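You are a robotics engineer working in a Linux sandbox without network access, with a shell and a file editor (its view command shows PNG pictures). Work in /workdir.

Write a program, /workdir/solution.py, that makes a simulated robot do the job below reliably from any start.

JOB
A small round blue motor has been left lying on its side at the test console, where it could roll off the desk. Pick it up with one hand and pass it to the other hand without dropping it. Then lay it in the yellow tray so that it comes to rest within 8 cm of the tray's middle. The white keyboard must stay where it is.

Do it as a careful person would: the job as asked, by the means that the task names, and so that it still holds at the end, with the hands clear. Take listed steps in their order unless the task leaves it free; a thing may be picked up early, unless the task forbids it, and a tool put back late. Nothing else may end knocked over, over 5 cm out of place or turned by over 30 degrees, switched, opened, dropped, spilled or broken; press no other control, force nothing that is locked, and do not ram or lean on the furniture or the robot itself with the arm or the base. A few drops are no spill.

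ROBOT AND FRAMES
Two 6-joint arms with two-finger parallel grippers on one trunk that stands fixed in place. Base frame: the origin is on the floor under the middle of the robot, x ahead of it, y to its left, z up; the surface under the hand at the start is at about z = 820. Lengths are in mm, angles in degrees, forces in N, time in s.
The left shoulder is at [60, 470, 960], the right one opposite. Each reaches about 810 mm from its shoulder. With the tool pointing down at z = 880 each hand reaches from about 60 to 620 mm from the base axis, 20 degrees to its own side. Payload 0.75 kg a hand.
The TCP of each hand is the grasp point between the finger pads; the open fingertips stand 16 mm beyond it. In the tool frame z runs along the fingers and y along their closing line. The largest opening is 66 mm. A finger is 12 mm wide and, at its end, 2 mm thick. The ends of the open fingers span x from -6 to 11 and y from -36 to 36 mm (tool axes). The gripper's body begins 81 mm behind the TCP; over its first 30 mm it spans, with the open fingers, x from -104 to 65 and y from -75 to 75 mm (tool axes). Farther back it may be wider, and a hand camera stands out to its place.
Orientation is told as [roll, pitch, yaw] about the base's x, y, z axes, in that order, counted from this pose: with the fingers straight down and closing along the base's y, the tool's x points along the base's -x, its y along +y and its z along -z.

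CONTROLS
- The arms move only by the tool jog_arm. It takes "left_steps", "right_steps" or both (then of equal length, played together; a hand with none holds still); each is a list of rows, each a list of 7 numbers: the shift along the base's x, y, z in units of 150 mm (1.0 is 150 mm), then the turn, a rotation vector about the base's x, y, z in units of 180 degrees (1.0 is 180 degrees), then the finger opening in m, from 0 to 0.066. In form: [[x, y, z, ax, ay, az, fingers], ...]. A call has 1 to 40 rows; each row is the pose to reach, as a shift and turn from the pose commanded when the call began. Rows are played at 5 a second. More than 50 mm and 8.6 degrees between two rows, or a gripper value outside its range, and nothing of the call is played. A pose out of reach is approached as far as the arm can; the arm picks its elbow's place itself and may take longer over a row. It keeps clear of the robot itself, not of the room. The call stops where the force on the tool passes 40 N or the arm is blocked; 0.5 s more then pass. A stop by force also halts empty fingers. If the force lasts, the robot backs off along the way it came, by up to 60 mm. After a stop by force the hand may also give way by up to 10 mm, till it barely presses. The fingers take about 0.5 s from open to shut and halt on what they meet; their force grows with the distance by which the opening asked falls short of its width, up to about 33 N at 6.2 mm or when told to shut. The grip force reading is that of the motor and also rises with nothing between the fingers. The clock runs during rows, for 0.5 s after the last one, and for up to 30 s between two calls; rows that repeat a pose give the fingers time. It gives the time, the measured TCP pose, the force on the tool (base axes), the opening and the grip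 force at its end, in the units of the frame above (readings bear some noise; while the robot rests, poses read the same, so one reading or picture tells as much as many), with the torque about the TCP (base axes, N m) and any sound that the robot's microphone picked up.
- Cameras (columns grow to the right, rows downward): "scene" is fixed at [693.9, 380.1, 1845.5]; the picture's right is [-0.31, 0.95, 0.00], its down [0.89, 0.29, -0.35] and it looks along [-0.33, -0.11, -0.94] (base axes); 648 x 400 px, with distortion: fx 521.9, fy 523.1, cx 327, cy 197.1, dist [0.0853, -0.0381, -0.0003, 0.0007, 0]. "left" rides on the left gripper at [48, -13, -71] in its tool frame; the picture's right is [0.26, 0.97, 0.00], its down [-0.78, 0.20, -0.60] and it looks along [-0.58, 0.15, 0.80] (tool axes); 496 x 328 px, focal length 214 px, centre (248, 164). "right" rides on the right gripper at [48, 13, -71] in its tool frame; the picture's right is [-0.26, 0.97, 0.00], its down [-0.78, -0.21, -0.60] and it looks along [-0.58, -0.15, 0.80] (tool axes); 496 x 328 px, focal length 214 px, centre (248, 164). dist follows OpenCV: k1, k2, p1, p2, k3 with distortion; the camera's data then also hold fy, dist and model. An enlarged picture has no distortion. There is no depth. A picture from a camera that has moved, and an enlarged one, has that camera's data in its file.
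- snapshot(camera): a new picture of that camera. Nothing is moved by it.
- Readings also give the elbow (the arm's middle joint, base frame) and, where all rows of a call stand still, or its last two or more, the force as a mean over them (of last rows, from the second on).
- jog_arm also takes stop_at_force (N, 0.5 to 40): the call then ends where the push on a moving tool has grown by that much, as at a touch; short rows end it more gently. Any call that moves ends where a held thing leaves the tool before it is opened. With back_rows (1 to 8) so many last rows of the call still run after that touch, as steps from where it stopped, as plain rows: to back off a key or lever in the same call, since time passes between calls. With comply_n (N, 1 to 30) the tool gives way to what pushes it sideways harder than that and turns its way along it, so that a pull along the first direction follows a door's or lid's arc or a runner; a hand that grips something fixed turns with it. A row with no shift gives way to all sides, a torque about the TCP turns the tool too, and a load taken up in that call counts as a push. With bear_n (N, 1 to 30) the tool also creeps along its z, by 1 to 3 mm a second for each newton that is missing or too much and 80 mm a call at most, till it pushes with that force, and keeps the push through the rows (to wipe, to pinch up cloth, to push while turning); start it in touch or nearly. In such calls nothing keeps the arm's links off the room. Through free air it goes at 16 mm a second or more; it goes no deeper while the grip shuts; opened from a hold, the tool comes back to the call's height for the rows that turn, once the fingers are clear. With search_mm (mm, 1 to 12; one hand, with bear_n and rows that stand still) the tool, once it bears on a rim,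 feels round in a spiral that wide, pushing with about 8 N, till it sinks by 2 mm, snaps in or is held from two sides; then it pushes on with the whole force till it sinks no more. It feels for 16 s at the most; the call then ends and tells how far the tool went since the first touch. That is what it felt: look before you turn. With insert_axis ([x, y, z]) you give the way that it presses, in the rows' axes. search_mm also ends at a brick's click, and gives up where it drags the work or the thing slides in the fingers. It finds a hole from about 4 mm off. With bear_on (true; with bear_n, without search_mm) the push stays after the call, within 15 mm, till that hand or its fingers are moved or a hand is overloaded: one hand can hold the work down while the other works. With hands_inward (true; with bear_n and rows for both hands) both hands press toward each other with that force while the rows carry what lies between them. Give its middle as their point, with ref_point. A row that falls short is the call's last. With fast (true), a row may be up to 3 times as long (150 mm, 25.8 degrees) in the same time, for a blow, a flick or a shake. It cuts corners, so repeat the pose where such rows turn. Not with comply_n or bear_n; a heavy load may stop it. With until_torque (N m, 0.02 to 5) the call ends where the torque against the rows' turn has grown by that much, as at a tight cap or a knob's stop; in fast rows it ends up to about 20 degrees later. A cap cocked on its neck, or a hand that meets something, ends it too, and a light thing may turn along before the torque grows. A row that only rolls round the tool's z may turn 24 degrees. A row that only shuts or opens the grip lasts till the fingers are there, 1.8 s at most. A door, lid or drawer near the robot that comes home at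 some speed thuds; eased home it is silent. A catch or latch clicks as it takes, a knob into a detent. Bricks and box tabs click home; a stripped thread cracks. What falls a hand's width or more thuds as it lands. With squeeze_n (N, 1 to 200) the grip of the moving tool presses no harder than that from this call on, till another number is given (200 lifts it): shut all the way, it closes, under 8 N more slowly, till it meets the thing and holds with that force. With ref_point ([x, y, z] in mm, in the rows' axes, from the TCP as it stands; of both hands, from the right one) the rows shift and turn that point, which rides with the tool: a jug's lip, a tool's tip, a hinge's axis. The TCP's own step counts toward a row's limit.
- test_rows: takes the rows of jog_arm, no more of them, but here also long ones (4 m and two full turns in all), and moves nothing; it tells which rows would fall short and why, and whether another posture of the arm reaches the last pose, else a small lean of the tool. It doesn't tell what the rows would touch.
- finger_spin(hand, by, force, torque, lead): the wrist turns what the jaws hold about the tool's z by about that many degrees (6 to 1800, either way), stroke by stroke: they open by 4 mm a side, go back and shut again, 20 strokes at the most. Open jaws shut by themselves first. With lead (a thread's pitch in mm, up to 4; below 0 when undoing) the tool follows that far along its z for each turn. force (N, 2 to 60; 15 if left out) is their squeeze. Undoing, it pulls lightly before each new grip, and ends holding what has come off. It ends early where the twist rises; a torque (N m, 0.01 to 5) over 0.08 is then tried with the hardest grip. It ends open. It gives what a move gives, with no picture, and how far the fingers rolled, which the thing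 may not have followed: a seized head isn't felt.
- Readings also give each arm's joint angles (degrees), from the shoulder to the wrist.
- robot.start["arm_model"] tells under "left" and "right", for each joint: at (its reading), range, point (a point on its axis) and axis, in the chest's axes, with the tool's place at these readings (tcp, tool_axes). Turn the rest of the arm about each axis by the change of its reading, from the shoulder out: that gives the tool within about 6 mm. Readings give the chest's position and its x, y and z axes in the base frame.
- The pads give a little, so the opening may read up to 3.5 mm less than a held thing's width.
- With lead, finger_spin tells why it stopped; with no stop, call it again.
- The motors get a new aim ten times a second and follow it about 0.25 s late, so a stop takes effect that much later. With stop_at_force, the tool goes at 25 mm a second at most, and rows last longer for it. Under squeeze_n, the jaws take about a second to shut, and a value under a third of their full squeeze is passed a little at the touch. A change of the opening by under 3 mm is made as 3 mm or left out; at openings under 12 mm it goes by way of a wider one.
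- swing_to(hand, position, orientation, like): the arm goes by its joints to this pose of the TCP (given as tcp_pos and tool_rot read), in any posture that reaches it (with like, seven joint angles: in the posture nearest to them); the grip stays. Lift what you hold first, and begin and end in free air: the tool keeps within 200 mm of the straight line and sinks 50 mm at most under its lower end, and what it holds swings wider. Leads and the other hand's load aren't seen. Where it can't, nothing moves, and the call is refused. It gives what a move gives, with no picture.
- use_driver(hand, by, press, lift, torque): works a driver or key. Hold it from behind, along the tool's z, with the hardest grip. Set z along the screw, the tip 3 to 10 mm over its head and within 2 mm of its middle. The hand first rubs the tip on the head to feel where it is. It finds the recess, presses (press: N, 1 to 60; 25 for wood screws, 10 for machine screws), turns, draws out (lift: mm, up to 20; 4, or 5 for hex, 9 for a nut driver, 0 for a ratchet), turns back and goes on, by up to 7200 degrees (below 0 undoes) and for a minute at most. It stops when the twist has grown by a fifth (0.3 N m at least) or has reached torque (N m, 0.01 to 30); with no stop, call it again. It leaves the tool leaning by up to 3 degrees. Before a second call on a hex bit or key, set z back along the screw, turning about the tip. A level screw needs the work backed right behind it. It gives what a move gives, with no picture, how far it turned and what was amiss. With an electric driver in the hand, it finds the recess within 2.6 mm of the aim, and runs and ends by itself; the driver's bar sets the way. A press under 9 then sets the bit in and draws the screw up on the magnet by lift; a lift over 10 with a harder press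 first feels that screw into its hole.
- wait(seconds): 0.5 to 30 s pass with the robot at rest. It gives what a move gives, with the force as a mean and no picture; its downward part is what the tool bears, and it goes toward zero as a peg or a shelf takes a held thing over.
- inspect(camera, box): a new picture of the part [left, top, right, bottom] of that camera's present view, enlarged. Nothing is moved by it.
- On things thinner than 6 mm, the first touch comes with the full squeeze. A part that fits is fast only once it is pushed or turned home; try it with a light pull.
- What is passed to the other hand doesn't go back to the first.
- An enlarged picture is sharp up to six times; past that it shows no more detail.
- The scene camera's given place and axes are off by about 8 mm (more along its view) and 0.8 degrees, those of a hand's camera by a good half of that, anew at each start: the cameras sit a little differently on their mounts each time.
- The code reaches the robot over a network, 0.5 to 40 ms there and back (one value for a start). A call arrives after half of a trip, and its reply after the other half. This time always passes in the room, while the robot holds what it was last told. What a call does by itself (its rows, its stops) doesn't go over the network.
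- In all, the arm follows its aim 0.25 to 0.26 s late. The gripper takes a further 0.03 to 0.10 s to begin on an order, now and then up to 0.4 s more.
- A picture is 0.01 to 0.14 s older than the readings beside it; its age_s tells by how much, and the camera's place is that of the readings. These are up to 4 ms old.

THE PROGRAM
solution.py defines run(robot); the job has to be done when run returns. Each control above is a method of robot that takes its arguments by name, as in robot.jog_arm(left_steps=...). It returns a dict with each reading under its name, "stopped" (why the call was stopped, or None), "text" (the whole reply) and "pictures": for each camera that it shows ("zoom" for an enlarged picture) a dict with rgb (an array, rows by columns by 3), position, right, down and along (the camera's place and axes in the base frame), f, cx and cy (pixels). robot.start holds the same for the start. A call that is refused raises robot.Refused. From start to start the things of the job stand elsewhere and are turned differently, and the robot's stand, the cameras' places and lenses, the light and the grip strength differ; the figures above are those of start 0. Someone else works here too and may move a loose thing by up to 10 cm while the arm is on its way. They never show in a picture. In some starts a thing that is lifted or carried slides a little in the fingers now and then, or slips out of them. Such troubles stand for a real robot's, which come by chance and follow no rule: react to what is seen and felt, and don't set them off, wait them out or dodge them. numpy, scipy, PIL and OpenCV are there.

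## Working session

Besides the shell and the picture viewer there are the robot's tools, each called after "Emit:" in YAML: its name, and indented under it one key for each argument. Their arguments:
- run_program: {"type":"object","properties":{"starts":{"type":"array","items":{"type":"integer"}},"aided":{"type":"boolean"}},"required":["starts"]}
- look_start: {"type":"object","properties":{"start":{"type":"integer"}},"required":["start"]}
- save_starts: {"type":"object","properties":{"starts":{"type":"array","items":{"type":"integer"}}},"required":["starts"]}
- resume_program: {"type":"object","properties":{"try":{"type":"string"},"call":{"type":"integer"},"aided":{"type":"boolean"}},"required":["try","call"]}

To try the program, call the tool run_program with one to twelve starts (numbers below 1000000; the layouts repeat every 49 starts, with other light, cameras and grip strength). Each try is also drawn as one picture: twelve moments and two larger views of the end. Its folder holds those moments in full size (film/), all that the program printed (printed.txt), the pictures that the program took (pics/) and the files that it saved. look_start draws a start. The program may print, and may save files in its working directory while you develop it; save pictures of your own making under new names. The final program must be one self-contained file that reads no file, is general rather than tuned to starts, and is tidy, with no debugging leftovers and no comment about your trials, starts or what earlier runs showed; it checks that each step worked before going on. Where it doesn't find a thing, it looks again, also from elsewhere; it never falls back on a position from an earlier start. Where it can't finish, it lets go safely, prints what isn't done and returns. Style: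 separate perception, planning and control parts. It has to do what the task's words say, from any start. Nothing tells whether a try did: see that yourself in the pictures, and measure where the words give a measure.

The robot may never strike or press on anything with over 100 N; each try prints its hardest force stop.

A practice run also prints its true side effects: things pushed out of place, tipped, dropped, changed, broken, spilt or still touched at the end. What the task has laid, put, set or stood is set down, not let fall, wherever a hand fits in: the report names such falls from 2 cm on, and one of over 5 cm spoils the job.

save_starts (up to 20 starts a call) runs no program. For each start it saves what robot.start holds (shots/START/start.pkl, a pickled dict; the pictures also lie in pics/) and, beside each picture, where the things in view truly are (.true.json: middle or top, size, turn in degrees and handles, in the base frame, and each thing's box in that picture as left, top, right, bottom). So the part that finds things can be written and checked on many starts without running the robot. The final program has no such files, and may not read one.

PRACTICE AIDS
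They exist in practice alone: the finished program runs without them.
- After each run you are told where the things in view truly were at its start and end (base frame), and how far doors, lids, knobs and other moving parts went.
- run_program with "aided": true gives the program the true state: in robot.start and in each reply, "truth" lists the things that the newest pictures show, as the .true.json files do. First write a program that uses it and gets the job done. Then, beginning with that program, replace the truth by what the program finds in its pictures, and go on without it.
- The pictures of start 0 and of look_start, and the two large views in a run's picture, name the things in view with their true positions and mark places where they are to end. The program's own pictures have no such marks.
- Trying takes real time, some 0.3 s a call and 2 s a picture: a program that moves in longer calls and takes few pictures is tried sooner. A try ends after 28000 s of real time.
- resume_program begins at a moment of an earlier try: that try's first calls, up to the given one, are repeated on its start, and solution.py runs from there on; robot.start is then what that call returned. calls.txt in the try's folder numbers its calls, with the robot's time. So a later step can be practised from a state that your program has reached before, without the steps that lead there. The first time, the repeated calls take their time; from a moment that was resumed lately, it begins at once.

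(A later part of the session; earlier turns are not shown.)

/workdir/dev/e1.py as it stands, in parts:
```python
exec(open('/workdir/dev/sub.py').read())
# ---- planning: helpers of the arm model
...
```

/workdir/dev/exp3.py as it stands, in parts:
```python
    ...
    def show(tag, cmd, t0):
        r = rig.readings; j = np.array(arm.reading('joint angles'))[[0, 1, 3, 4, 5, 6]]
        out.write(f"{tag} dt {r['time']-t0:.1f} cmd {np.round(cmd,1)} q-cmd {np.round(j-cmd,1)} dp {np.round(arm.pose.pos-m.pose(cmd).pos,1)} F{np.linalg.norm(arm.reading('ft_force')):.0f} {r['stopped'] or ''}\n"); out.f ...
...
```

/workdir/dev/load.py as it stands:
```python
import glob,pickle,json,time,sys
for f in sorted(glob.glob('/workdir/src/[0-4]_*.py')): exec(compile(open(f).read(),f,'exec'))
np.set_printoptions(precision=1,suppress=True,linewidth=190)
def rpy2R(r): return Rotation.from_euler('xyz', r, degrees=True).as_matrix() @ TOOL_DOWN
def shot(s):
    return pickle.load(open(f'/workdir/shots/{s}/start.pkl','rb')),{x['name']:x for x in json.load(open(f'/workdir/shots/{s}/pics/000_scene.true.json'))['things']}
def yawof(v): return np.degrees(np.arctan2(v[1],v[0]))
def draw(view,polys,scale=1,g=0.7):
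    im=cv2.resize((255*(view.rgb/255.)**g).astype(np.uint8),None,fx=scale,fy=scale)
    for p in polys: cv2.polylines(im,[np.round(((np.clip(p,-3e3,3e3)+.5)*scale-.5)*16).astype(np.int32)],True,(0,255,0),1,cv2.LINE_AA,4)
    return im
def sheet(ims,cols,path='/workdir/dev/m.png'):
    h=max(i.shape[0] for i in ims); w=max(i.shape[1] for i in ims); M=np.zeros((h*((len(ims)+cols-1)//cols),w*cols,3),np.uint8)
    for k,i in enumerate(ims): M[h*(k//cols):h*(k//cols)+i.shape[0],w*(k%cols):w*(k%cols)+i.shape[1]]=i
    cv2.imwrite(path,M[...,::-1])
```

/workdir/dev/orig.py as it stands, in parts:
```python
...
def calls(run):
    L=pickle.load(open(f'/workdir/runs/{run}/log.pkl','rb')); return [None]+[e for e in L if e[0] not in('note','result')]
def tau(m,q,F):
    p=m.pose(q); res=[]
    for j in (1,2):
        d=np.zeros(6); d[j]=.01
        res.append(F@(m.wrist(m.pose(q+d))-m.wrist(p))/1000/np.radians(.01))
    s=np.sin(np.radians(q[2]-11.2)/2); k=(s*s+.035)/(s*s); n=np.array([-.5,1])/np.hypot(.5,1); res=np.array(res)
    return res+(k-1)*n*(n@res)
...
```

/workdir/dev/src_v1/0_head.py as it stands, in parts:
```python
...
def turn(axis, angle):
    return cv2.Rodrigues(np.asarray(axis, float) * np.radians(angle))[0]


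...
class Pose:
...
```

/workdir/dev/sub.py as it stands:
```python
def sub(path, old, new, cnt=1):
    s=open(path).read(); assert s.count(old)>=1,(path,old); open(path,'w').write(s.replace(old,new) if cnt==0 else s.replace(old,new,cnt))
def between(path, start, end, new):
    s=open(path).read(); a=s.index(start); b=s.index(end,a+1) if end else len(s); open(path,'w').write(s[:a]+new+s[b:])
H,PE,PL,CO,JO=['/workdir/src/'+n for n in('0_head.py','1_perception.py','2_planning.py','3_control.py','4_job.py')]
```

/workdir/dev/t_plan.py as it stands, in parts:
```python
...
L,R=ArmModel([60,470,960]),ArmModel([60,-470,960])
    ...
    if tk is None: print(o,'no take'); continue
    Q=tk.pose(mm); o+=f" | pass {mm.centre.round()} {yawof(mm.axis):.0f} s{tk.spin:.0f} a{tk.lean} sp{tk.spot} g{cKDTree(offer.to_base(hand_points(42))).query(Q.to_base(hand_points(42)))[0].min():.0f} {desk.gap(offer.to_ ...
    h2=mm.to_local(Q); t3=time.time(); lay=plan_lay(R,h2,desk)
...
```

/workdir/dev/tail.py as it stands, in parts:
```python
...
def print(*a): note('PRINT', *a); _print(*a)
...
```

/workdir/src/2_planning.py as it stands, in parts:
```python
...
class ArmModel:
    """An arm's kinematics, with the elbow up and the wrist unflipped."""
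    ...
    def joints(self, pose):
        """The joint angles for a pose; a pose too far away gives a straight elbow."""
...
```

```bash
cd /workdir; python3 - <<'E'
exec(open('/workdir/dev/sub.py').read())
sub('/workdir/dev/t_plan.py','''s{tk.spin:.0f} a{tk.lean}''','''q{L.joints(offer)[2]:.0f}/{R.joints(Q)[2]:.0f} s{tk.spin:.0f} a{tk.lean}''')
E
nproc; seq 0 38 | OMP_NUM_THREADS=1 xargs -P 6 -n 7 python3 dev/t_plan.py | sort -n | sed 's/  */ /g' | cut -c1-170
```

```text
2
0 x614 e1 a24 t2 d-0 w66 q45 g3.9 | pass [471. -26. 925.] -145 q66/84 s90 a30 sp16 g15 35 44 | lay [ 0. -0.] y-180 p-0 q72 w45 wf22 r23 f2.2 c0 | 0.5 0.6 0.6
1 x605 e1 a20 t-0 d0 w65 q57 g4.3 | pass [517. 40. 925.] -147 q66/65 s90 a38 sp14 g15 37 43 | lay [-22. 5.] y-168 p2 q44 w30 wf19 r12 f5.7 c4 | 0.7 1.5 0.3
2 x549 e1 a20 t-0 d0 w65 q75 g4.3 | pass [524. 11. 925.] -140 q66/66 s90 a38 sp14 g15 35 42 | lay [-6. -4.] y-97 p2 q49 w18 wf18 r12 f5.0 c4 | 0.7 1.3 0.4
3 x610 e1 a20 t-0 d0 w65 q54 g4.4 | pass [546. 45. 926.] -140 q66/65 s90 a52 sp13 g16 34 36 | lay [-11. -4.] y-140 p6 q34 w28 wf13 r4 f10.6 c29 | 0.7 1.5 0.4
4 x649 e1 a27 t10 d-3 w63 q41 g2.6 | pass [508. -34. 927.] -135 q66/67 s90 a30 sp17 g16 33 45 | lay [ 3. -5.] y9 p-0 q49 w37 wf22 r20 f2.0 c0 | 0.4 0.3 0.3
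5 x601 e1 a20 t-0 d0 w65 q54 g4.4 | pass [525. 1. 927.] -138 q66/66 s90 a38 sp14 g15 34 48 | lay [-11. 8.] y-171 p1 q47 w35 wf21 r12 f4.2 c2 | 0.6 0.7 0.2
6 x600 e1 a20 t-0 d0 w65 q54 g4.3 | pass [520. -10. 927.] -137 q66/69 s90 a38 sp14 g15 34 48 | lay [-3. 5.] y-175 p1 q49 w41 wf21 r13 f4.2 c0 | 0.4 0.3 0.1
7 x669 e1 a25 t11 d-4 w63 q40 g2.4 | pass [550. 43. 927.] -141 q66/66 s90 a52 sp15 g16 34 34 | lay [23. -5.] y26 p8 q40 w26 wf15 r9 f14.4 c20 | 0.5 1.8 0.4
8 x639 e1 a24 t5 d-1 w65 q43 g3.5 | pass [537. 27. 927.] -138 q66/65 s90 a46 sp13 g16 34 39 | lay [-20. 11.] y-165 p4 q39 w27 wf18 r7 f8.7 c13 | 0.5 1.7 0.3
9 x605 e1 a23 t1 d0 w66 q47 g4.2 | pass [500. -22. 927.] -139 q66/70 s90 a30 sp16 g15 34 49 | lay [-0. -0.] y-0 p0 q53 w45 wf22 r23 f2.2 c0 | 0.5 0.6 0.5
10 x638 e1 a23 t3 d-1 w66 q45 g3.8 | pass [527. 59. 925.] -146 q66/65 s90 a46 sp13 g16 37 36 | lay [-7. 0.] y-137 p5 q41 w22 wf17 r10 f8.1 c9 | 0.4 1.7 0.4
11 x607 e1 a20 t-0 d0 w65 q56 g4.3 | pass [485. 51. 925.] -150 q73/66 s90 a30 sp16 g16 40 38 | lay [-1. -4.] y-91 p-0 q48 w18 wf19 r17 f2.2 c2 | 0.6 0.7 0.2
12 x543 e1 a20 t0 d0 w65 q77 g4.3 | pass [521. 21. 925.] -142 q66/66 s90 a38 sp14 g15 35 44 | lay [11. -9.] y10 p1 q46 w33 wf21 r12 f4.0 c2 | 0.5 0.6 0.1
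13 x653 e1 a25 t8 d-3 w64 q41 g2.9 | pass [532. 52. 925.] -145 q66/65 s90 a46 sp14 g16 35 35 | lay [12. 7.] y58 p5 q36 w20 wf15 r8 f8.3 c18 | 0.1 0.5 0.1
14 x619 e1 a24 t2 d-0 w66 q45 g3.9 | pass [497. 10. 925.] -145 q66/70 s90 a30 sp16 g15 35 42 | lay [-3. 4.] y-174 p-0 q49 w41 wf22 r21 f2.0 c0 | 0.5 0.3 0.3
15 x619 e1 a26 t4 d-1 w65 q43 g3.6 | pass [502. -19. 925.] -139 q66/69 s90 a30 sp16 g15 35 40 | lay [3. 7.] y-13 p-0 q49 w33 wf21 r21 f2.1 c0 | 0.5 0.4 0.4
16 x655 e1 a25 t9 d-3 w64 q41 g2.8 | pass [503. 27. 925.] -148 q66/67 s90 a30 sp17 g16 36 35 | lay [-1. -4.] y-94 p-0 q48 w18 wf18 r17 f2.0 c2 | 0.5 0.7 0.4
17 x663 e1 a25 t11 d-4 w63 q40 g2.5 | pass [538. 30. 926.] -140 q66/66 s90 a46 sp14 g16 34 37 | lay [-7. 1.] y-139 p5 q42 w22 wf17 r11 f8.7 c9 | 0.6 1.7 0.5
18 x650 e1 a27 t11 d-3 w63 q41 g2.6 | pass [462. -43. 925.] -146 q66/91 s90 a30 sp17 g16 38 46 | lay [0. 0.] y0 p0 q75 w45 wf22 r23 f2.2 c0 | 0.5 0.5 0.6
19 x659 e1 a27 t13 d-4 w62 q40 g2.2 | pass [528. -14. 928.] -136 q66/66 s90 a38 sp16 g15 33 38 | lay [-3. -5.] y-108 p3 q48 w18 wf18 r13 f4.9 c4 | 0.5 1.0 0.4
20 x569 e1 a20 t-0 d0 w65 q65 g4.3 | pass [491. -15. 925.] -144 q66/75 s90 a30 sp16 g16 35 45 | lay [-0. 0.] y-0 p0 q55 w45 wf22 r23 f2.2 c0 | 0.6 0.3 0.2
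21 x600 e1 a22 t0 d0 w66 q48 g4.4 | pass [493. -5. 925.] -144 q66/73 s90 a30 sp16 g16 35 43 | lay [ 2. -6.] y11 p-0 q49 w35 wf21 r21 f2.1 c0 | 0.5 0.3 0.3
22 x599 e1 a22 t0 d0 w66 q48 g4.4 | pass [526. -15. 928.] -134 q66/66 s90 a38 sp14 g15 33 52 | lay [ 0. -1.] y1 p0 q50 w45 wf21 r14 f4.9 c0 | 0.5 0.6 0.4
23 x550 e1 a20 t-0 d0 w65 q74 g4.3 | pass [506. 32. 925.] -148 q66/72 s90 a38 sp14 g15 38 38 | lay [-2. 8.] y-149 p2 q49 w20 wf20 r14 f3.3 c2 | 0.7 0.7 0.2
24 x583 e1 a20 t-0 d0 w65 q55 g4.3 | pass [464. -55. 926.] -142 q66/89 s90 a30 sp16 g16 34 45 | lay [ 0. -0.] y-0 p-0 q69 w45 wf22 r23 f2.2 c0 | 0.7 0.5 0.4
25 x642 e1 a23 t4 d-1 w65 q44 g3.6 | pass [545. 48. 927.] -140 q66/65 s90 a52 sp14 g16 33 36 | lay [-20. 6.] y136 p6 q32 w29 wf9 r4 f12.1 c38 | 0.4 1.9 0.4
26 x538 e1 a20 t0 d0 w65 q78 g4.3 | pass [445. -8. 925.] -150 q73/90 s90 a30 sp16 g16 49 47 | lay [-0. 0.] y-0 p0 q71 w45 wf22 r23 f2.2 c0 | 0.6 0.4 0.4
27 x664 e1 a27 t14 d-5 w61 q39 g2.0 | pass [531. -11. 929.] -137 q66/66 s90 a38 sp16 g15 33 32 | lay [24. -3.] y4 p2 q45 w28 wf21 r11 f5.2 c4 | 0.6 1.4 0.2
28 x539 e1 a20 t0 d0 w65 q78 g4.3 | pass [486. -16. 925.] -145 q66/78 s90 a30 sp16 g16 35 44 | lay [-0. 0.] y0 p0 q58 w45 wf22 r23 f2.2 c0 | 0.7 0.6 0.5
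29 x538 e1 a20 t0 d0 w65 q82 g4.3 | pass [496. 20. 925.] -148 q66/70 s90 a30 sp16 g16 38 40 | lay [ 6. -10.] y23 p-1 q48 w23 wf21 r18 f1.9 c1 | 0.8 0.6 0.2
30 x619 e1 a26 t4 d-1 w65 q44 g3.6 | pass [468. -44. 925.] -143 q66/87 s90 a30 sp16 g15 36 51 | lay [-0. -0.] y-180 p-0 q65 w45 wf22 r23 f2.2 c0 | 0.6 0.5 0.5
31 x619 e1 a22 t0 d1 w66 q47 g4.3 | pass [517. 31. 925.] -144 q66/66 s90 a38 sp14 g15 35 41 | lay [-3. 4.] y-137 p2 q48 w18 wf18 r15 f3.6 c3 | 0.5 1.4 0.4
32 x669 e1 a26 t14 d-5 w61 q40 g2.0 | pass [527. 5. 927.] -139 q66/66 s90 a38 sp16 g15 33 38 | lay [13. -8.] y25 p2 q42 w23 wf18 r12 f5.9 c5 | 0.5 1.2 0.2
33 x702 e1 a27 t25 d-8 w52 q37 g1.8 | pass [512. -9. 927.] -144 q66/69 s90 a30 sp17 g15 34 33 | lay [-3. 6.] y-170 p-0 q49 w35 wf21 r20 f2.0 c0 | 0.5 0.2 0.3
34 x605 e1 a23 t1 d0 w66 q47 g4.2 | pass [495. -25. 927.] -139 q66/72 s90 a30 sp16 g15 34 52 | lay [-0. 0.] y180 p0 q60 w45 wf22 r23 f2.2 c0 | 0.5 0.4 0.4
35 x715 e1 a25 t25 d-8 w52 q36 g1.8 | pass [537. 16. 927.] -145 q66/67 s90 a38 sp17 g15 35 34 | lay [ 4. -5.] y-73 p3 q46 w18 wf18 r12 f4.7 c4 | 0.6 1.7 0.4
36 x650 e1 a23 t6 d-2 w65 q43 g3.3 | pass [517. 42. 925.] -147 q66/66 s90 a38 sp15 g15 36 37 | lay [ 4. -6.] y37 p2 q47 w18 wf18 r15 f3.7 c3 | 0.5 1.0 0.3
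37 x600 e1 a20 t-0 d0 w65 q59 g4.3 | pass [495. 74. 925.] -151 q73/66 s90 a38 sp14 g15 42 36 | lay [8. 1.] y52 p2 q44 w19 wf18 r13 f2.8 c5 | 0.7 1.3 0.4
38 x597 e1 a21 t0 d0 w65 q48 g4.3 | pass [509. -34. 927.] -135 q66/66 s90 a30 sp16 g16 33 43 | lay [ 6. -8.] y18 p-1 q48 w28 wf21 r18 f2.1 c1 | 0.6 0.6 0.4
```

Emit:
run_program:
  starts: [7,25,35,3,2]
  aided: true

```text
start 7: the program ran to its end; ended at 170 s after 131 calls; force stops 39, the hardest at 40 N; side effects: none; picture: runs/017_start7/film.png
truly, at the start (base frame, mm): small motor middle [669.0, 261.0, 863.0], turned -90.0 degrees; hold tray middle [603.0, 36.0, 840.0], turned -167.0 degrees; keyboard middle [690.0, 407.0, 833.0], turned -94.0 degrees; blue pliers handle middle [531.0, -250.0, 828.0], turned to 0.0 degrees (shut 0.0, open 16.0); crimping pliers middle [553.0, -226.0, 828.0], turned 82.0 degrees; mouse middle [530.0, 697.0, 836.0], turned -90.0 degrees
truly, at the end (base frame, mm): small motor middle [591.0, 30.0, 847.0], turned -131.0 degrees; hold tray middle [601.0, 35.0, 840.0], turned -167.0 degrees; keyboard middle [690.0, 407.0, 833.0], turned -94.0 degrees; blue pliers handle middle [531.0, -250.0, 828.0], turned to 0.0 degrees (shut 0.0, open 16.0); crimping pliers middle [553.0, -226.0, 828.0], turned 82.0 degrees; enter key middle [668.0, 350.0, 841.0], slid to -0.0 (shut 0.0, open 4.0); mouse middle [530.0, 697.0, 836.0], turned -90.0 degrees
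truly, parts that move: blue pliers handle turns from 0 (shut) to 16 (open) degrees: 0 at the start, 0 to 0 on the way, 0 at the end; enter key slides from 0 (shut) to 4 (open) mm: -0 at the start, -0 to -0 on the way, -0 at the end; start button slides from 0 (shut) to 4 (open) mm: -0 at the start, -0 to -0 on the way, -0 at the end; faster button slides from 0 (shut) to 4 (open) mm: -0 at the start, -0 to -0 on the way, -0 at the end; slower button slides from 0 (shut) to 4 (open) mm: -0 at the start, -0 to -0 on the way, -0 at the end; console enable switch turns from 0 (shut) to 90 (open) degrees: 90 at the start, 90 to 90 on the way, 90 at the end
Trouble: the left hand did not get to its place.
Trouble: the left arm is blocked.
Trouble: the left arm is blocked.
Trouble: the left arm is blocked.
Trouble: the right hand did not get to its place.
The motor lies 9 mm from the tray's middle.
Trouble: the motor does not rest near the tray's middle.

start 25: the program ran to its end; ended at 140 s after 101 calls; force stops 29, the hardest at 40 N; side effects: none; picture: runs/017_start25/film.png
truly, at the start (base frame, mm): small motor middle [642.0, 284.0, 863.0], turned -90.0 degrees; hold tray middle [607.0, 55.0, 840.0], turned 81.0 degrees; keyboard middle [663.0, 430.0, 833.0], turned -94.0 degrees; mouse middle [503.0, 720.0, 836.0], turned -90.0 degrees; blue pliers handle middle [504.0, -227.0, 828.0], turned to 0.0 degrees (shut 0.0, open 16.0); crimping pliers middle [526.0, -203.0, 828.0], turned 82.0 degrees
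truly, at the end (base frame, mm): small motor middle [596.0, 36.0, 847.0], turned -142.0 degrees; hold tray middle [607.0, 55.0, 840.0], turned 81.0 degrees; keyboard middle [663.0, 430.0, 833.0], turned -94.0 degrees; blue pliers handle middle [504.0, -227.0, 828.0], turned to 0.0 degrees (shut 0.0, open 16.0); crimping pliers middle [526.0, -203.0, 828.0], turned 82.0 degrees; enter key middle [641.0, 373.0, 841.0], slid to -0.0 (shut 0.0, open 4.0); mouse middle [503.0, 720.0, 836.0], turned -90.0 degrees
truly, parts that move: blue pliers handle turns from 0 (shut) to 16 (open) degrees: 0 at the start, 0 to 0 on the way, 0 at the end; enter key slides from 0 (shut) to 4 (open) mm: -0 at the start, -0 to -0 on the way, -0 at the end; console emergency stop slides from 0 (shut) to 8 (open) mm: 0 at the start, 0 to 0 on the way, 0 at the end; stop button slides from 0 (shut) to 4 (open) mm: -0 at the start, -0 to -0 on the way, -0 at the end; start button slides from 0 (shut) to 4 (open) mm: -0 at the start, -0 to -0 on the way, -0 at the end; faster button slides from 0 (shut) to 4 (open) mm: -0 at the start, -0 to -0 on the way, -0 at the end; slower button slides from 0 (shut) to 4 (open) mm: -0 at the start, -0 to -0 on the way, -0 at the end; console enable switch turns from 0 (shut) to 90 (open) degrees: 90 at the start, 90 to 90 on the way, 90 at the end
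Trouble: the left hand did not get to its place.
Trouble: the right hand did not get to its place.
The motor lies 20 mm from the tray's middle.

start 35: the program ran to its end; ended at 175 s after 130 calls; force stops 41, the hardest at 40 N; side effects: motor is still touched; picture: runs/017_start35/film.png
truly, at the start (base frame, mm): small motor middle [715.0, 234.0, 863.0], turned -90.0 degrees; hold tray middle [570.0, 11.0, 840.0], turned -75.0 degrees; keyboard middle [736.0, 380.0, 833.0], turned -94.0 degrees; mouse middle [576.0, 670.0, 836.0], turned -90.0 degrees; blue pliers handle middle [577.0, -277.0, 828.0], turned to 0.0 degrees (shut 0.0, open 16.0); crimping pliers middle [599.0, -253.0, 828.0], turned 82.0 degrees
truly, at the end (base frame, mm): small motor middle [555.0, -9.0, 859.0], turned -138.0 degrees; hold tray middle [553.0, -4.0, 840.0], turned -69.0 degrees; keyboard middle [736.0, 380.0, 833.0], turned -94.0 degrees; crimping pliers middle [599.0, -253.0, 828.0], turned 82.0 degrees; blue pliers handle middle [577.0, -277.0, 828.0], turned to 0.0 degrees (shut 0.0, open 16.0); enter key middle [714.0, 323.0, 841.0], slid to -0.0 (shut 0.0, open 4.0); signal lead middle [821.0, -271.0, 851.0]; mouse middle [576.0, 670.0, 836.0], turned -90.0 degrees
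truly, parts that move: blue pliers handle turns from 0 (shut) to 16 (open) degrees: 0 at the start, 0 to 0 on the way, 0 at the end; enter key slides from 0 (shut) to 4 (open) mm: -0 at the start, -0 to -0 on the way, -0 at the end; slower button slides from 0 (shut) to 4 (open) mm: -0 at the start, -0 to -0 on the way, -0 at the end; console enable switch turns from 0 (shut) to 90 (open) degrees: 90 at the start, 90 to 90 on the way, 90 at the end; console emergency stop slides from 0 (shut) to 8 (open) mm: 0 at the start, 0 to 0 on the way, 0 at the end; faster button slides from 0 (shut) to 4 (open) mm: -0 at the start, -0 to -0 on the way, -0 at the end
Trouble: the left hand did not get to its place.
The motor lies 11 mm from the tray's middle.
Trouble: the motor does not rest near the tray's middle.
Trouble: the right hand did not get to its place.
Trouble: the right arm is blocked.
Trouble: the right arm is blocked.
Trouble: the right arm is blocked.

start 3: the program ran to its end; ended at 107 s after 62 calls; force stops 0; side effects: none; picture: runs/017_start3/film.png
truly, at the start (base frame, mm): small motor middle [610.0, 284.0, 863.0], turned -90.0 degrees; hold tray middle [608.0, 39.0, 840.0], turned 11.0 degrees; keyboard middle [631.0, 430.0, 833.0], turned -94.0 degrees; blue pliers handle middle [472.0, -227.0, 828.0], turned to 0.0 degrees (shut 0.0, open 16.0); crimping pliers middle [494.0, -203.0, 828.0], turned 82.0 degrees
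truly, at the end (base frame, mm): small motor middle [595.0, 30.0, 847.0], turned -132.0 degrees; hold tray middle [608.0, 39.0, 840.0], turned 11.0 degrees; keyboard middle [631.0, 430.0, 833.0], turned -94.0 degrees; blue pliers handle middle [472.0, -227.0, 828.0], turned to 0.0 degrees (shut 0.0, open 16.0); crimping pliers middle [494.0, -203.0, 828.0], turned 82.0 degrees; enter key middle [609.0, 373.0, 841.0], slid to -0.0 (shut 0.0, open 4.0); mouse middle [471.0, 720.0, 836.0], turned -90.0 degrees
truly, parts that move: blue pliers handle turns from 0 (shut) to 16 (open) degrees: 0 at the start, 0 to 0 on the way, 0 at the end; enter key slides from 0 (shut) to 4 (open) mm: -0 at the start, -0 to -0 on the way, -0 at the end; console emergency stop slides from 0 (shut) to 8 (open) mm: 0 at the start, 0 to 0 on the way, 0 at the end; stop button slides from 0 (shut) to 4 (open) mm: -0 at the start, -0 to -0 on the way, -0 at the end; start button slides from 0 (shut) to 4 (open) mm: -0 at the start, -0 to -0 on the way, -0 at the end; faster button slides from 0 (shut) to 4 (open) mm: -0 at the start, -0 to -0 on the way, -0 at the end; slower button slides from 0 (shut) to 4 (open) mm: -0 at the start, -0 to -0 on the way, -0 at the end
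The motor lies 13 mm from the tray's middle.

start 2: the program ran to its end; ended at 96 s after 57 calls; force stops 0; side effects: none; picture: runs/017_start2/film.png
truly, at the start (base frame, mm): small motor middle [549.0, 234.0, 863.0], turned -90.0 degrees; hold tray middle [571.0, -11.0, 840.0], turned -16.0 degrees; keyboard middle [570.0, 380.0, 833.0], turned -94.0 degrees; mouse middle [410.0, 670.0, 836.0], turned -90.0 degrees; crimping pliers middle [433.0, -253.0, 828.0], turned 82.0 degrees; blue pliers handle middle [411.0, -277.0, 828.0], turned to 0.0 degrees (shut 0.0, open 16.0)
truly, at the end (base frame, mm): small motor middle [575.0, -12.0, 847.0], turned -115.0 degrees; hold tray middle [571.0, -11.0, 840.0], turned -16.0 degrees; keyboard middle [570.0, 380.0, 833.0], turned -94.0 degrees; blue pliers handle middle [411.0, -277.0, 828.0], turned to 0.0 degrees (shut 0.0, open 16.0); crimping pliers middle [433.0, -253.0, 828.0], turned 82.0 degrees; enter key middle [548.0, 323.0, 841.0], slid to -0.0 (shut 0.0, open 4.0); mouse middle [410.0, 670.0, 836.0], turned -90.0 degrees; signal lead middle [671.0, -271.0, 851.0]
truly, parts that move: blue pliers handle turns from 0 (shut) to 16 (open) degrees: 0 at the start, 0 to 0 on the way, 0 at the end; enter key slides from 0 (shut) to 4 (open) mm: -0 at the start, -0 to -0 on the way, -0 at the end; console emergency stop slides from 0 (shut) to 8 (open) mm: 0 at the start, 0 to 0 on the way, 0 at the end; stop button slides from 0 (shut) to 4 (open) mm: -0 at the start, -0 to -0 on the way, -0 at the end; start button slides from 0 (shut) to 4 (open) mm: -0 at the start, -0 to -0 on the way, -0 at the end; faster button slides from 0 (shut) to 4 (open) mm: -0 at the start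, -0 to -0 on the way, -0 at the end; slower button slides from 0 (shut) to 4 (open) mm: -0 at the start, -0 to -0 on the way, -0 at the end; console enable switch turns from 0 (shut) to 90 (open) degrees: 90 at the start, 90 to 90 on the way, 90 at the end
The motor lies 6 mm from the tray's middle.
```

```bash
cd /workdir; grep -v "err \|find_\|camera_shift\| pic " runs/017_start7/notes.txt | sed 's/\[[^]]*\] F/F/; s/stopped //; s/ (left hand)//; s/ (right hand)//; s/(the read.*//; s/ w[0-9.]* g[0-9.]*//' | sed -n '20,100p' | cut -c1-130
```

```text
  #14 t27.5 l n5 [671.8,291.9,881.] F[12.3,-1.4,2.8] sh56.0 el38.8 
  #15 t29.2 l n6 [669.3,293.7,871.8] F[21.5,-3.3,0.] sh56.3 el39.7 
 grasp left M([669.9,271.8,869.] yaw-89.9 tilt3.4)
  #17 t30.2 l n1 [669.3,293.8,870.8] F[-4.1,-0.8,-3.1] sh56.3 el39.9 
  #18 t31.4 l n1 [669.3,293.8,871.] F[-2.9,-0.1,-0.8] sh56.3 el39.9 
  #19 t32.1 l n1 [669.3,293.8,871.1] F[-3.1,0.6,-0.7] sh56.3 el39.9 
 hop left [8.3,38.8,60.8,27.9,67.7,88.5]
  #20 t33.1 l n0 [671.6,293.6,877.5] F[-15.7,1.6,-7.] sh56.2 el39.0:  at 40 N 
 hop left [8.3,38.8,60.8,27.9,67.7,88.5]
  #21 t34.2 l n0 [673.1,293.6,879.5] F[-11.1,1.7,-7.8] sh56.1 el38.7:  at 40 N 
 hop left [8.3,38.8,60.8,27.9,67.7,88.5]
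  #22 t35.3 l n0 [674.6,294.,880.6] F[-3.4,0.1,-7.1] sh56.1 el38.6:  at 40 N 
 hop left [8.3,38.8,60.8,27.9,67.7,88.5]
  #23 t36.4 l n0 [679.5,293.2,895.] F[-25.2,3.7,-5.9] sh56.0 el36.4:  at 40 N 
 hop left [8.3,38.8,60.8,27.9,67.7,88.5]
  #24 t37.5 l n0 [681.3,294.1,898.5] F[-19.,3.1,-7.6] sh55.9 el35.8:  at 40 N 
 hop left [8.3,38.8,60.8,27.9,67.7,88.5]
  #25 t38.6 l n0 [682.4,294.4,897.6] F[-13.4,1.3,-8.5] sh55.9 el36.1:  at 40 N 
 hop left [8.3,38.8,60.8,27.9,67.7,88.5]
  #26 t39.6 l n0 [684.4,294.1,906.2] F[-12.6,1.5,-6.6] sh55.8 el34.8:  at 40 N 
 hop left [8.3,38.8,60.8,27.9,67.7,88.5]
  #27 t40.7 l n0 [685.4,294.7,905.3] F[-0.5,-0.7,-9.3] sh55.8 el35.0:  at 40 N 
PRINT Trouble: the left hand did not get to its place.
PASS_OVER left right
  held M([19.8,-0.,10.7] yaw-1.5 tilt26.1) drift [10.8,-8.7,6.]
  plan_lay -> (P([571.4,32.2,851.] z[4.6,4.1,-7.9]) 40.42)
  plan_lay -> (P([570.7,28.3,851.7] z[4.4,4.1,-8.]) 33.14)
  plan_lay -> (P([583.7,36.9,855.9] z[4.9,4.7,-7.4]) 24.37)
  plan_lay -> (P([583.1,37.1,859.3] z[4.9,5.1,-7.1]) 22.49)
  plan_taker_grasp -> G(e-1 a46 s0 d-2.0 w66 sp15)
  plan_pass -> (P([551.6,52.1,933.4] z[1.1,-8.3,-5.5]) G(e-1 a46 s90 d-2.0 w66 sp15))
 travel left P([551.6,52.1,933.4] z[1.1,-8.3,-5.5]) DB([595.7,44.3,820.] yaw13.0 up[0.,0.]) 10
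  #29 t42.2 l n0 [685.3,294.6,904.9] F[21.,-2.4,-0.5] sh55.9 el34.9 
  #30 t43.7 l n20 [674.1,267.2,900.] F[-27.4,5.1,-6.2] sh55.3 el37.4 in row 6:  at 40 N 
  #31 t44.5 l n0 [674.4,269.,900.4] F[-14.9,2.4,-5.8] sh55.3 el37.2 
  #32 t45.7 l n18 [669.6,259.4,892.5] F[-10.9,2.2,-3.] sh55.4 el38.9 in row 4:  at 40 N 
 hop left [16.6,51.2,47.9,40.8,62.9,59.1]
  #33 t46.9 l n0 [679.9,258.1,918.] F[11.2,-1.5,0.] sh55.2 el35.0:  at 40 N 
  #34 t47.7 l n0 [679.7,258.4,917.6] F[2.4,-1.6,-2.9] sh55.2 el35.1 
  #35 t48.9 l n17 [673.5,248.1,904.6] F[-4.5,0.8,-2.5] sh55.2 el37.6 in row 4:  at 40 N 
 hop left [17.1,50.4,45.,40.2,64.3,59.1]
  #36 t50.0 l n0 [683.8,247.2,933.6] F[2.2,-0.5,-0.4] sh55.0 el33.3:  at 40 N 
  #37 t50.8 l n0 [683.4,247.6,937.2] F[-26.8,5.5,-7.5] sh54.9 el32.7 
  #38 t52.0 l n17 [677.3,240.5,917.2] F[-26.6,5.3,-6.6] sh55.1 el36.0 in row 4:  at 40 N 
 hop left [17.4,50.5,43.7,40.5,64.2,57.3]
  #39 t53.1 l n0 [685.8,239.8,944.4] F[-6.9,1.8,-0.9] sh54.8 el32.0:  at 40 N 
  #40 t53.9 l n0 [685.5,240.6,951.8] F[-28.4,6.,-7.] sh54.7 el30.9 
  #41 t55.1 l n16 [678.1,227.5,928.3] F[-24.7,5.5,-7.1] sh54.9 el35.0 in row 4:  at 40 N 
PRINT Trouble: the left arm is blocked.
PASS_OVER left right
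  held M([20.3,-0.,9.9] yaw-1.0 tilt26.1) drift [10.8,-8.7,6.]
  plan_lay -> (P([571.4,32.2,851.] z[4.6,4.1,-7.9]) 40.42)
  plan_lay -> (P([570.7,28.3,851.7] z[4.4,4.1,-8.]) 33.14)
  plan_lay -> (P([583.7,36.9,855.9] z[4.9,4.7,-7.4]) 24.37)
  plan_lay -> (P([583.1,37.1,859.3] z[4.9,5.1,-7.1]) 22.49)
  plan_taker_grasp -> G(e-1 a46 s0 d-2.0 w66 sp15)
  plan_pass -> (P([551.1,52.,933.] z[1.1,-8.3,-5.5]) G(e-1 a46 s90 d-2.0 w66 sp15))
 travel left P([551.1,52.,933.] z[1.1,-8.3,-5.5]) DB([595.7,44.3,820.] yaw13.0 up[0.,0.]) 10
  #43 t56.6 l n0 [678.7,229.6,930.4] F[-20.2,4.9,-7.2] sh54.9 el34.5 
  #44 t57.9 l n15 [668.3,212.2,909.4] F[-22.,5.8,-7.1] sh55.0 el38.4 in row 4:  at 40 N 
  #45 t58.6 l n0 [669.5,213.1,912.9] F[15.6,-2.8,-1.8] sh55.0 el37.7 
  #46 t59.8 l n15 [660.8,205.3,897.1] F[-25.4,5.9,-5.] sh55.0 el40.7 in row 4:  at 40 N 
 hop left [19.3,51.,49.1,43.6,59.8,48.5]
  #47 t61.0 l n0 [671.7,204.3,925.8] F[-18.4,5.,-3.4] sh54.8 el36.3:  at 40 N 
  #48 t61.8 l n0 [670.7,204.2,926.3] F[-19.3,4.5,-7.2] sh54.8 el36.2 
  #49 t63.0 l n15 [663.6,194.7,912.9] F[7.4,-2.5,-1.6] sh54.8 el38.8 in row 4:  at 40 N 
 hop left [19.8,50.1,45.9,42.8,61.5,48.6]
  #50 t64.1 l n0 [672.2,193.6,933.6] F[10.7,-2.2,0.] sh54.6 el35.9:  at 40 N 
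  #51 t64.9 l n0 [671.9,194.1,933.4] F[17.4,-4.1,-0.6] sh54.6 el35.8 
  #52 t66.0 l n14 [663.8,184.3,918.7] F[-27.2,7.5,-6.1] sh54.6 el38.5 in row 4:  at 40 N 
 hop left [20.4,49.9,45.8,43.2,60.7,46.9]
  #53 t67.2 l n0 [673.,184.9,938.6] F[-7.8,1.8,-2.9] sh54.5 el35.6:  at 40 N 
  #54 t67.9 l n0 [672.9,184.9,940.3] F[12.,-4.1,-0.8] sh54.5 el35.3 
  #55 t69.1 l n14 [664.8,176.9,918.7] F[-7.,1.3,-4.3] sh54.6 el39.0 in row 4:  at 40 N 
PRINT Trouble: the left arm is blocked.
PASS_OVER left right
  held M([19.6,0.,10.1] yaw-0.5 tilt28.4) drift [10.8,-8.7,6.]
  plan_lay -> (P([571.4,32.2,851.] z[4.6,4.1,-7.9]) 40.42)
  plan_lay -> (P([570.7,28.3,851.7] z[4.4,4.1,-8.]) 33.14)
  plan_lay -> (P([583.7,36.9,855.9] z[4.9,4.7,-7.4]) 24.37)
  plan_lay -> (P([583.1,37.1,859.3] z[4.9,5.1,-7.1]) 22.49)
```

```bash
cd /workdir; cat > dev/show.sh <<'E'
#!/bin/bash
# show.sh run from to  (call numbers)
awk -v a=$2 -v b=$3 '/^  #[0-9]+ /{n=substr($1,2)+0} n>=a&&n<=b' /workdir/runs/$1/notes.txt | grep -v "${4:-err \|find_\|camera_shift\| pic \|plan_lay}" | sed 's/\[[^]]*\] F/F/; s/stopped //; s/ (left hand)//; s/ (right hand)//; s/(the read.*//; s/ g[0-9.]* / /' | cut -c1-${W:-120}
E
chmod +x dev/show.sh; dev/show.sh 017_start7 56 70 | grep "#\|hop"; echo; dev/show.sh 017_start35 45 92
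```

```text
  #57 t70.5 l n0 [665.2,177.5,922.8] F[-3.5,1.2,-2.4] w43.2 sh54.6 el38.3 
  #58 t71.7 l n14 [654.,164.7,907.4] F[-23.7,8.,-5.6] w43.2 sh54.6 el41.1 in row 4:  at 40 N 
  #59 t72.5 l n0 [654.9,166.5,907.6] F[3.6,-1.6,-4.6] w43.2 sh54.7 el40.9 
  #60 t73.8 l n12 [632.3,138.2,902.2] F[-26.5,9.6,-2.3] w43.2 sh52.7 el46.7 in row 5:  at 40 N 
 hop left [22.9,48.7,51.5,47.9,57.7,39.]
  #61 t75.1 l n0 [643.4,137.1,924.8] F[11.6,-2.7,0.] w43.2 sh52.8 el43.1:  at 40 N 
  #62 t75.8 l n0 [642.3,137.8,924.] F[-19.5,6.8,-7.1] w43.2 sh52.8 el43.1 
  #63 t77.0 l n11 [629.6,123.,913.6] F[-22.1,8.6,-5.3] w43.2 sh52.7 el45.6 in row 4:  at 40 N 
 hop left [23.6,49.6,52.4,50.3,55.8,34.7]
  #64 t77.9 l n0 [640.3,120.6,940.8] F[26.5,-9.5,-17.1] w43.2 sh52.6 el41.7 
  #65 t78.6 l n0 [643.8,119.,953.] F[15.7,-6.7,-12.8] w43.2 sh52.5 el40.1 
  #66 t79.5 l n0 [641.6,117.5,942.8] F[-21.6,8.,-6.4] w43.2 sh52.5 el41.9:  at 40 N 
  #67 t80.2 l n0 [641.9,118.8,941.7] F[19.3,-6.2,-2.] w43.2 sh52.5 el41.9 
  #68 t81.4 l n10 [628.8,109.,919.4] F[-20.7,7.6,-5.5] w43.2 sh52.5 el46.2 in row 4:  at 40 N 
 hop left [24.3,49.5,52.7,52.,54.3,31.2]
  #69 t82.2 l n0 [638.8,105.7,949.3] F[22.4,-9.,-16.8] w43.2 sh52.4 el42.0 
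  #70 t83.0 l n0 [642.2,104.7,958.] F[16.4,-6.4,-13.2] w43.2 sh52.3 el40.9 

  #45 t72.8 r n19 [536.,-26.1,912.8] F[-13.2,-14.9,-2.] w43.5 sh42.5 el61.0 
  #46 t74.6 r n6 [539.1,-24.6,918.] F[1.,0.3,0.8] w43.5 sh42.5 el60.5 
  held M([-6.5,0.8,12.2] yaw1.3 tilt-38.9) drift [-11.9,-26.3,0.]
  lined DB([548.6,-2.,820.] yaw109.3 up[0.,0.]) drift [-15.3,-20.1,0.]
 travel right P([525.5,-26.3,917.7] z[2.,5.7,-7.9]) DB([563.8,18.1,820.] yaw109.3 up[0.,0.]) 6
  #50 t79.5 r n16 [525.5,-28.2,917.1] F[-3.5,-2.3,-0.1] w43.5 sh41.8 el61.2 
  held M([-6.7,-0.2,12.5] yaw0.6 tilt-39.3) drift [-15.3,-20.1,0.]
  lined DB([553.6,-6.4,820.] yaw109.0 up[0.,0.]) drift [-10.3,-24.6,0.]
 set_down right P([556.,-9.8,856.] z[2.,5.8,-7.9])
 hop right [36.9,55.,40.,24.8,57.,-36.4]
  #54 t81.6 r n0 [571.5,7.3,1108.2] F[-21.7,-15.3,-15.] w43.5 sh41.6 el35.9 
  #55 t82.4 r n0 [572.3,7.4,1122.] F[-6.9,-5.7,-6.6] w43.5 sh41.6 el34.1 
  #56 t83.4 r n0 [559.3,-11.3,896.8] F[4.3,3.1,1.7] w43.5 sh54.9 el40.1 
  #57 t86.9 r n15 [558.5,-8.2,854.3] F[24.6,16.7,1.8] w43.4 sh54.4 el50.8 
  #58 t87.9 r n1 [558.3,-8.7,854.7] F[6.7,3.8,-5.] w43.4 sh54.3 el50.6 
 release right
  #59 t88.6 r n1 [559.5,-8.3,854.1] F[-5.8,-3.4,-5.8] w43.5 sh54.3 el50.9 
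  #60 t89.8 r n1 [559.2,-8.4,854.5] F[-4.9,-3.2,-5.5] w47.5 sh54.3 el50.8 
  #61 t90.7 r n1 [559.2,-8.5,854.9] F[-2.6,-2.3,-4.4] w53.5 sh54.3 el50.8 
CLEAR_HANDS
  #62 t91.6 l n1 [328.3,399.6,1062.9] F[-2.1,0.2,-0.7] w66.0 sh-15.5 el106.0 
 travel left P([330.,400.,1060.] z[0.,0.,-10.]) DB([563.9,18.3,820.] yaw109.0 up[0.,0.]) 25
  #63 t94.6 r n12 [550.8,-34.7,891.5] F[17.8,12.6,-0.2] w53.5 sh45.5 el60.7 
  #64 t95.5 r n1 [550.3,-35.6,890.4] F[-6.,-4.9,-4.7] w66.0 sh45.5 el60.8 
  #65 t98.6 r n13 [551.1,-36.8,1042.9] F[5.7,4.2,2.2] w66.0 sh42.7 el36.7 
 travel right P([330.,-400.,1060.] z[0.,0.,-10.]) DB([563.9,18.3,820.] yaw109.0 up[0.,0.]) 25
  #66 t104.5 r n27 [330.8,-400.7,1063.5] F[-0.6,-1.9,2.3] w66.0 sh-15.5 el105.9 
SURVEY
SURVEY
PRINT The motor lies 11 mm from the tray's middle.
PRINT Trouble: the motor does not rest near the tray's middle.
CLEAR_HANDS
 travel left P([330.,400.,1060.] z[0.,0.,-10.]) DB([563.8,18.1,820.] yaw109.7 up[0.,0.]) 25
 travel right P([330.,-400.,1060.] z[0.,0.,-10.]) DB([563.8,18.1,820.] yaw109.7 up[0.,0.]) 25
SURVEY
PICK_UP M([571.3,31.2,849.] yaw-115.1 tilt0.0)
  plan_pick -> (G(e1 a23 s21 d-7.3 w55 sp18.0) 28.33)
  plan_pick -> (G(e-1 a37 s-4 d-2.4 w66 sp18.0) 16.39)
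 travel right P([536.3,-29.,928.] z[3.1,5.2,-8.]) DB([563.6,18.2,820.] yaw109.6 up[0.,0.]) 12
  #71 t118.3 r n28 [535.1,-29.,924.] F[-12.9,-11.7,-4.7] w66.0 sh41.1 el60.9 
  plan_pick -> (G(e-1 a33 s-1 d-0.9 w66 sp18.0) 6.61)
CLOSE_IN right G(e-1 a33 s-1 d-0.9 w66 sp18.0) M([565.5,6.6,849.7] yaw-114.5 tilt-0.2) 45.00
  #73 t121.4 r n11 [549.2,-29.2,888.1] F[-2.9,-2.6,-2.6] w66.0 sh48.4 el53.2 
  #75 t122.3 r n1 [549.3,-29.1,888.4] F[-0.5,-0.6,-3.2] w66.0 sh48.4 el53.2 
CLOSE_IN right G(e-1 a33 s-1 d-0.9 w66 sp18.0) M([564.9,6.6,848.2] yaw-114.1 tilt-0.6) 0
  #76 t125.3 r n12 [559.5,-4.9,851.4] F[4.2,4.3,-0.5] w66.0 sh57.5 el42.7 
 grasp right M([564.,5.6,848.2] yaw-114.7 tilt-0.3)
  #78 t126.2 r n1 [559.7,-5.,851.5] F[-4.2,-2.7,-2.4] w49.0 sh57.5 el42.7 
  #79 t127.1 r n1 [559.6,-5.,851.5] F[-4.3,-2.3,0.8] w43.4 sh57.5 el42.7 
  #80 t128.0 r n1 [559.8,-4.9,851.5] F[16.5,12.9,1.7] w43.0 sh57.5 el42.8 
 hop right [39.,41.7,60.8,18.7,47.7,-36.4]
  #81 t129.1 r n0 [561.1,-5.1,851.6] F[-4.1,-4.4,-9.1] w43.2 sh57.4 el43.1:  at 40 N 
 hop right [39.,41.7,60.8,18.7,47.7,-36.4]
  #82 t130.2 r n0 [562.2,-4.9,853.8] F[-7.5,-5.4,-8.6] w43.0 sh57.4 el42.8:  at 40 N 
 hop right [39.,41.7,60.8,18.7,47.7,-36.4]
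  #83 t131.3 r n0 [563.7,-4.8,856.5] F[-19.2,-14.9,-4.5] w43.0 sh57.4 el42.4:  at 40 N 
 hop right [39.,41.7,60.8,18.7,47.7,-36.4]
  #84 t132.4 r n0 [565.,-3.8,860.5] F[-21.4,-17.1,-5.1] w43.0 sh57.3 el41.8:  at 40 N 
 hop right [39.,41.7,60.8,18.7,47.7,-36.4]
  #85 t133.5 r n0 [567.4,-1.8,868.9] F[-23.5,-18.3,-5.1] w43.0 sh57.3 el40.6:  at 40 N 
 hop right [39.,41.7,60.8,18.7,47.7,-36.4]
  #86 t134.6 r n0 [569.1,-0.1,874.7] F[-23.7,-19.1,-5.] w43.0 sh57.3 el39.7:  at 40 N 
 hop right [39.,41.7,60.8,18.7,47.7,-36.4]
  #87 t135.6 r n0 [569.6,-0.8,872.] F[-15.9,-12.6,-7.8] w43.0 sh57.2 el40.3:  at 40 N 
 hop right [39.,41.7,60.8,18.7,47.7,-36.4]
  #88 t136.7 r n0 [569.4,-0.6,870.4] F[-9.8,-7.8,-8.8] w43.0 sh57.2 el40.7:  at 40 N 
PRINT Trouble: the right hand did not get to its place.
LAY_DOWN right
 travel left P([330.,400.,1060.] z[0.,0.,-10.]) DB([563.6,18.2,820.] yaw109.6 up[0.,0.]) 25
  held M([-7.8,-0.4,8.1] yaw1.1 tilt-34.3) drift [-7.4,-25.7,-0.8]
 travel right P([531.3,-33.3,912.7] z[5.1,2.4,-8.3]) DB([563.6,18.2,820.] yaw109.6 up[0.,0.]) 6
  #90 t137.8 r n0 [570.2,-0.7,871.1] F[18.4,14.4,-1.] w43.0 sh57.3 el40.5 
  #91 t138.9 r n16 [565.5,-3.2,858.6] F[-10.1,-8.3,-3.] w43.0 sh57.2 el42.2 in row 3:  at 40 N 
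  #92 t139.7 r n0 [566.1,-4.2,856.9] F[18.4,14.8,-2.1] w43.0 sh57.3 el42.5 
```

```bash
cd /workdir; cat > dev/orig2.py <<'E'
import sys; A=sys.argv[1:]
exec(open('/workdir/dev/orig.py').read().split("if __name__")[0])
run,h=A[:2]; lo,hi=map(int,A[2:4])
C=calls(run); m=ArmModel([60,470 if h=='left' else -470,960]); cmd=None
P=lambda r: Pose(np.array(r[h+'_tcp_pos']),rpy2R(r[h+'_tool_rot']))
for n,e in enumerate(C):
    if not e: continue
    if e[0]=='swing_to' and e[1]['hand']==h: cmd=Pose(np.array(e[1]['position']),rpy2R(e[1]['orientation']))
    elif e[0]=='jog_arm' and h+'_steps' in e[1]:
        r=np.array(e[1][h+'_steps'][-1]); cmd=Pose(cmd.pos+150*r[:3],turn(r[3:6],180)@cmd.rot)
    else: continue
    rep=e[2]; q=np.array(rep[h+'_joint angles'])[[0,1,3,4,5,6]]
    t=tau(m,q,np.array(rep[h+'_ft_force'])); c=m.joints(cmd)
    if lo<=n<=hi and (len(A)<5 or not rep['stopped']): print(n,e[0][:3],'STOP' if rep['stopped'] else '    ','L' if rep[h+'_gripper_width']<47 else ' ','q',q[1:3],'cmd',c[1:3],'q-cmd',(q-c)[1:3],'tau',t)
E
python3 dev/orig2.py 017_start7 left 8 90 nostop
```

```text
9 jog        q [51.4 41. ] cmd [49.8 41.2] q-cmd [ 1.6 -0.2] tau [ 0.3 -1.2]
10 jog        q [56.2 40.3] cmd [54.5 39.4] q-cmd [1.7 0.9] tau [ 2.3 -0.2]
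11 jog        q [56.2 38.9] cmd [54.5 39.1] q-cmd [ 1.7 -0.2] tau [ 0.5 -1.7]
12 jog        q [56.2 40.2] cmd [54.4 39.5] q-cmd [1.8 0.7] tau [ 1.4 -0.1]
13 jog        q [56.  40.8] cmd [54.4 39.3] q-cmd [1.6 1.5] tau [2.6 0.3]
14 jog        q [56.  38.8] cmd [54.4 39. ] q-cmd [ 1.6 -0.2] tau [-0.2 -1.6]
15 jog        q [56.3 39.7] cmd [54.4 39.3] q-cmd [1.9 0.4] tau [ 2.2 -1.4]
17 jog        q [56.3 39.9] cmd [54.4 39.3] q-cmd [1.9 0.6] tau [1.4 1.2]
18 jog      L q [56.3 39.9] cmd [54.4 39.3] q-cmd [1.9 0.6] tau [0.2 0.4]
19 jog      L q [56.3 39.9] cmd [54.4 39.3] q-cmd [1.9 0.6] tau [0.1 0.4]
29 swi      L q [55.9 34.9] cmd [53.6 34.5] q-cmd [2.3 0.4] tau [ 3.1 -0.8]
31 swi      L q [55.3 37.2] cmd [53.1 37. ] q-cmd [2.2 0.2] tau [1.4 2.5]
34 swi      L q [55.2 35.1] cmd [52.9 34.7] q-cmd [2.3 0.4] tau [2.  0.8]
37 swi      L q [54.9 32.7] cmd [52.9 32.5] q-cmd [2.  0.2] tau [-0.   3.2]
40 swi      L q [54.7 30.9] cmd [52.6 31.6] q-cmd [ 2.1 -0.7] tau [-1.   2.9]
43 swi      L q [54.9 34.5] cmd [52.8 34.3] q-cmd [2.1 0.2] tau [1.1 3. ]
45 swi      L q [55.  37.7] cmd [52.9 37.9] q-cmd [ 2.1 -0.2] tau [ 3.1 -0.3]
48 swi      L q [54.8 36.2] cmd [52.6 35.9] q-cmd [2.2 0.3] tau [1.4 3.1]
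51 swi      L q [54.6 35.8] cmd [52.5 35.3] q-cmd [2.1 0.5] tau [ 2.9 -0.6]
54 swi      L q [54.5 35.3] cmd [52.3 35.1] q-cmd [2.2 0.2] tau [ 2.3 -0.2]
57 swi      L q [54.6 38.3] cmd [52.4 38.4] q-cmd [ 2.2 -0.1] tau [0.9 0.9]
59 swi      L q [54.7 40.9] cmd [52.4 40.7] q-cmd [2.3 0.2] tau [3.1 1.1]
62 swi      L q [52.8 43.1] cmd [50.7 42.5] q-cmd [2.1 0.6] tau [1.6 3.4]
64 swi      L q [52.6 41.7] cmd [46.3 41. ] q-cmd [6.3 0.7] tau [13.4  3.7]
65 swi      L q [52.5 40.1] cmd [47.5 39. ] q-cmd [5.  1.1] tau [9.7 3.1]
67 swi      L q [52.5 41.9] cmd [50.4 41.4] q-cmd [2.1 0.5] tau [ 3.7 -0.5]
69 swi      L q [52.4 42. ] cmd [46.2 41.6] q-cmd [6.2 0.4] tau [12.7  3.8]
70 swi      L q [52.3 40.9] cmd [47.4 39.5] q-cmd [4.9 1.4] tau [9.9 3.2]
72 swi      L q [51.4 43.1] cmd [49.2 43.1] q-cmd [ 2.2 -0. ] tau [ 1.6 -0.9]
75 swi      L q [51.5 48.2] cmd [49.4 47.9] q-cmd [2.1 0.3] tau [2.9 0.7]
77 swi      L q [51.5 51.8] cmd [49.4 51.5] q-cmd [2.1 0.3] tau [1.9 2.5]
79 swi      L q [50.4 53.4] cmd [44.9 52.3] q-cmd [5.5 1.1] tau [10.7  3. ]
80 swi      L q [50.3 51.7] cmd [46.1 50.3] q-cmd [4.2 1.4] tau [8.3 3.2]
81 swi      L q [49.7 59.7] cmd [46.1 59.7] q-cmd [3.6 0. ] tau [ 6.3 -1.3]
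82 jog      L q [43.3 67. ] cmd [41.3 65.1] q-cmd [2.  1.9] tau [3.5 0.7]
```

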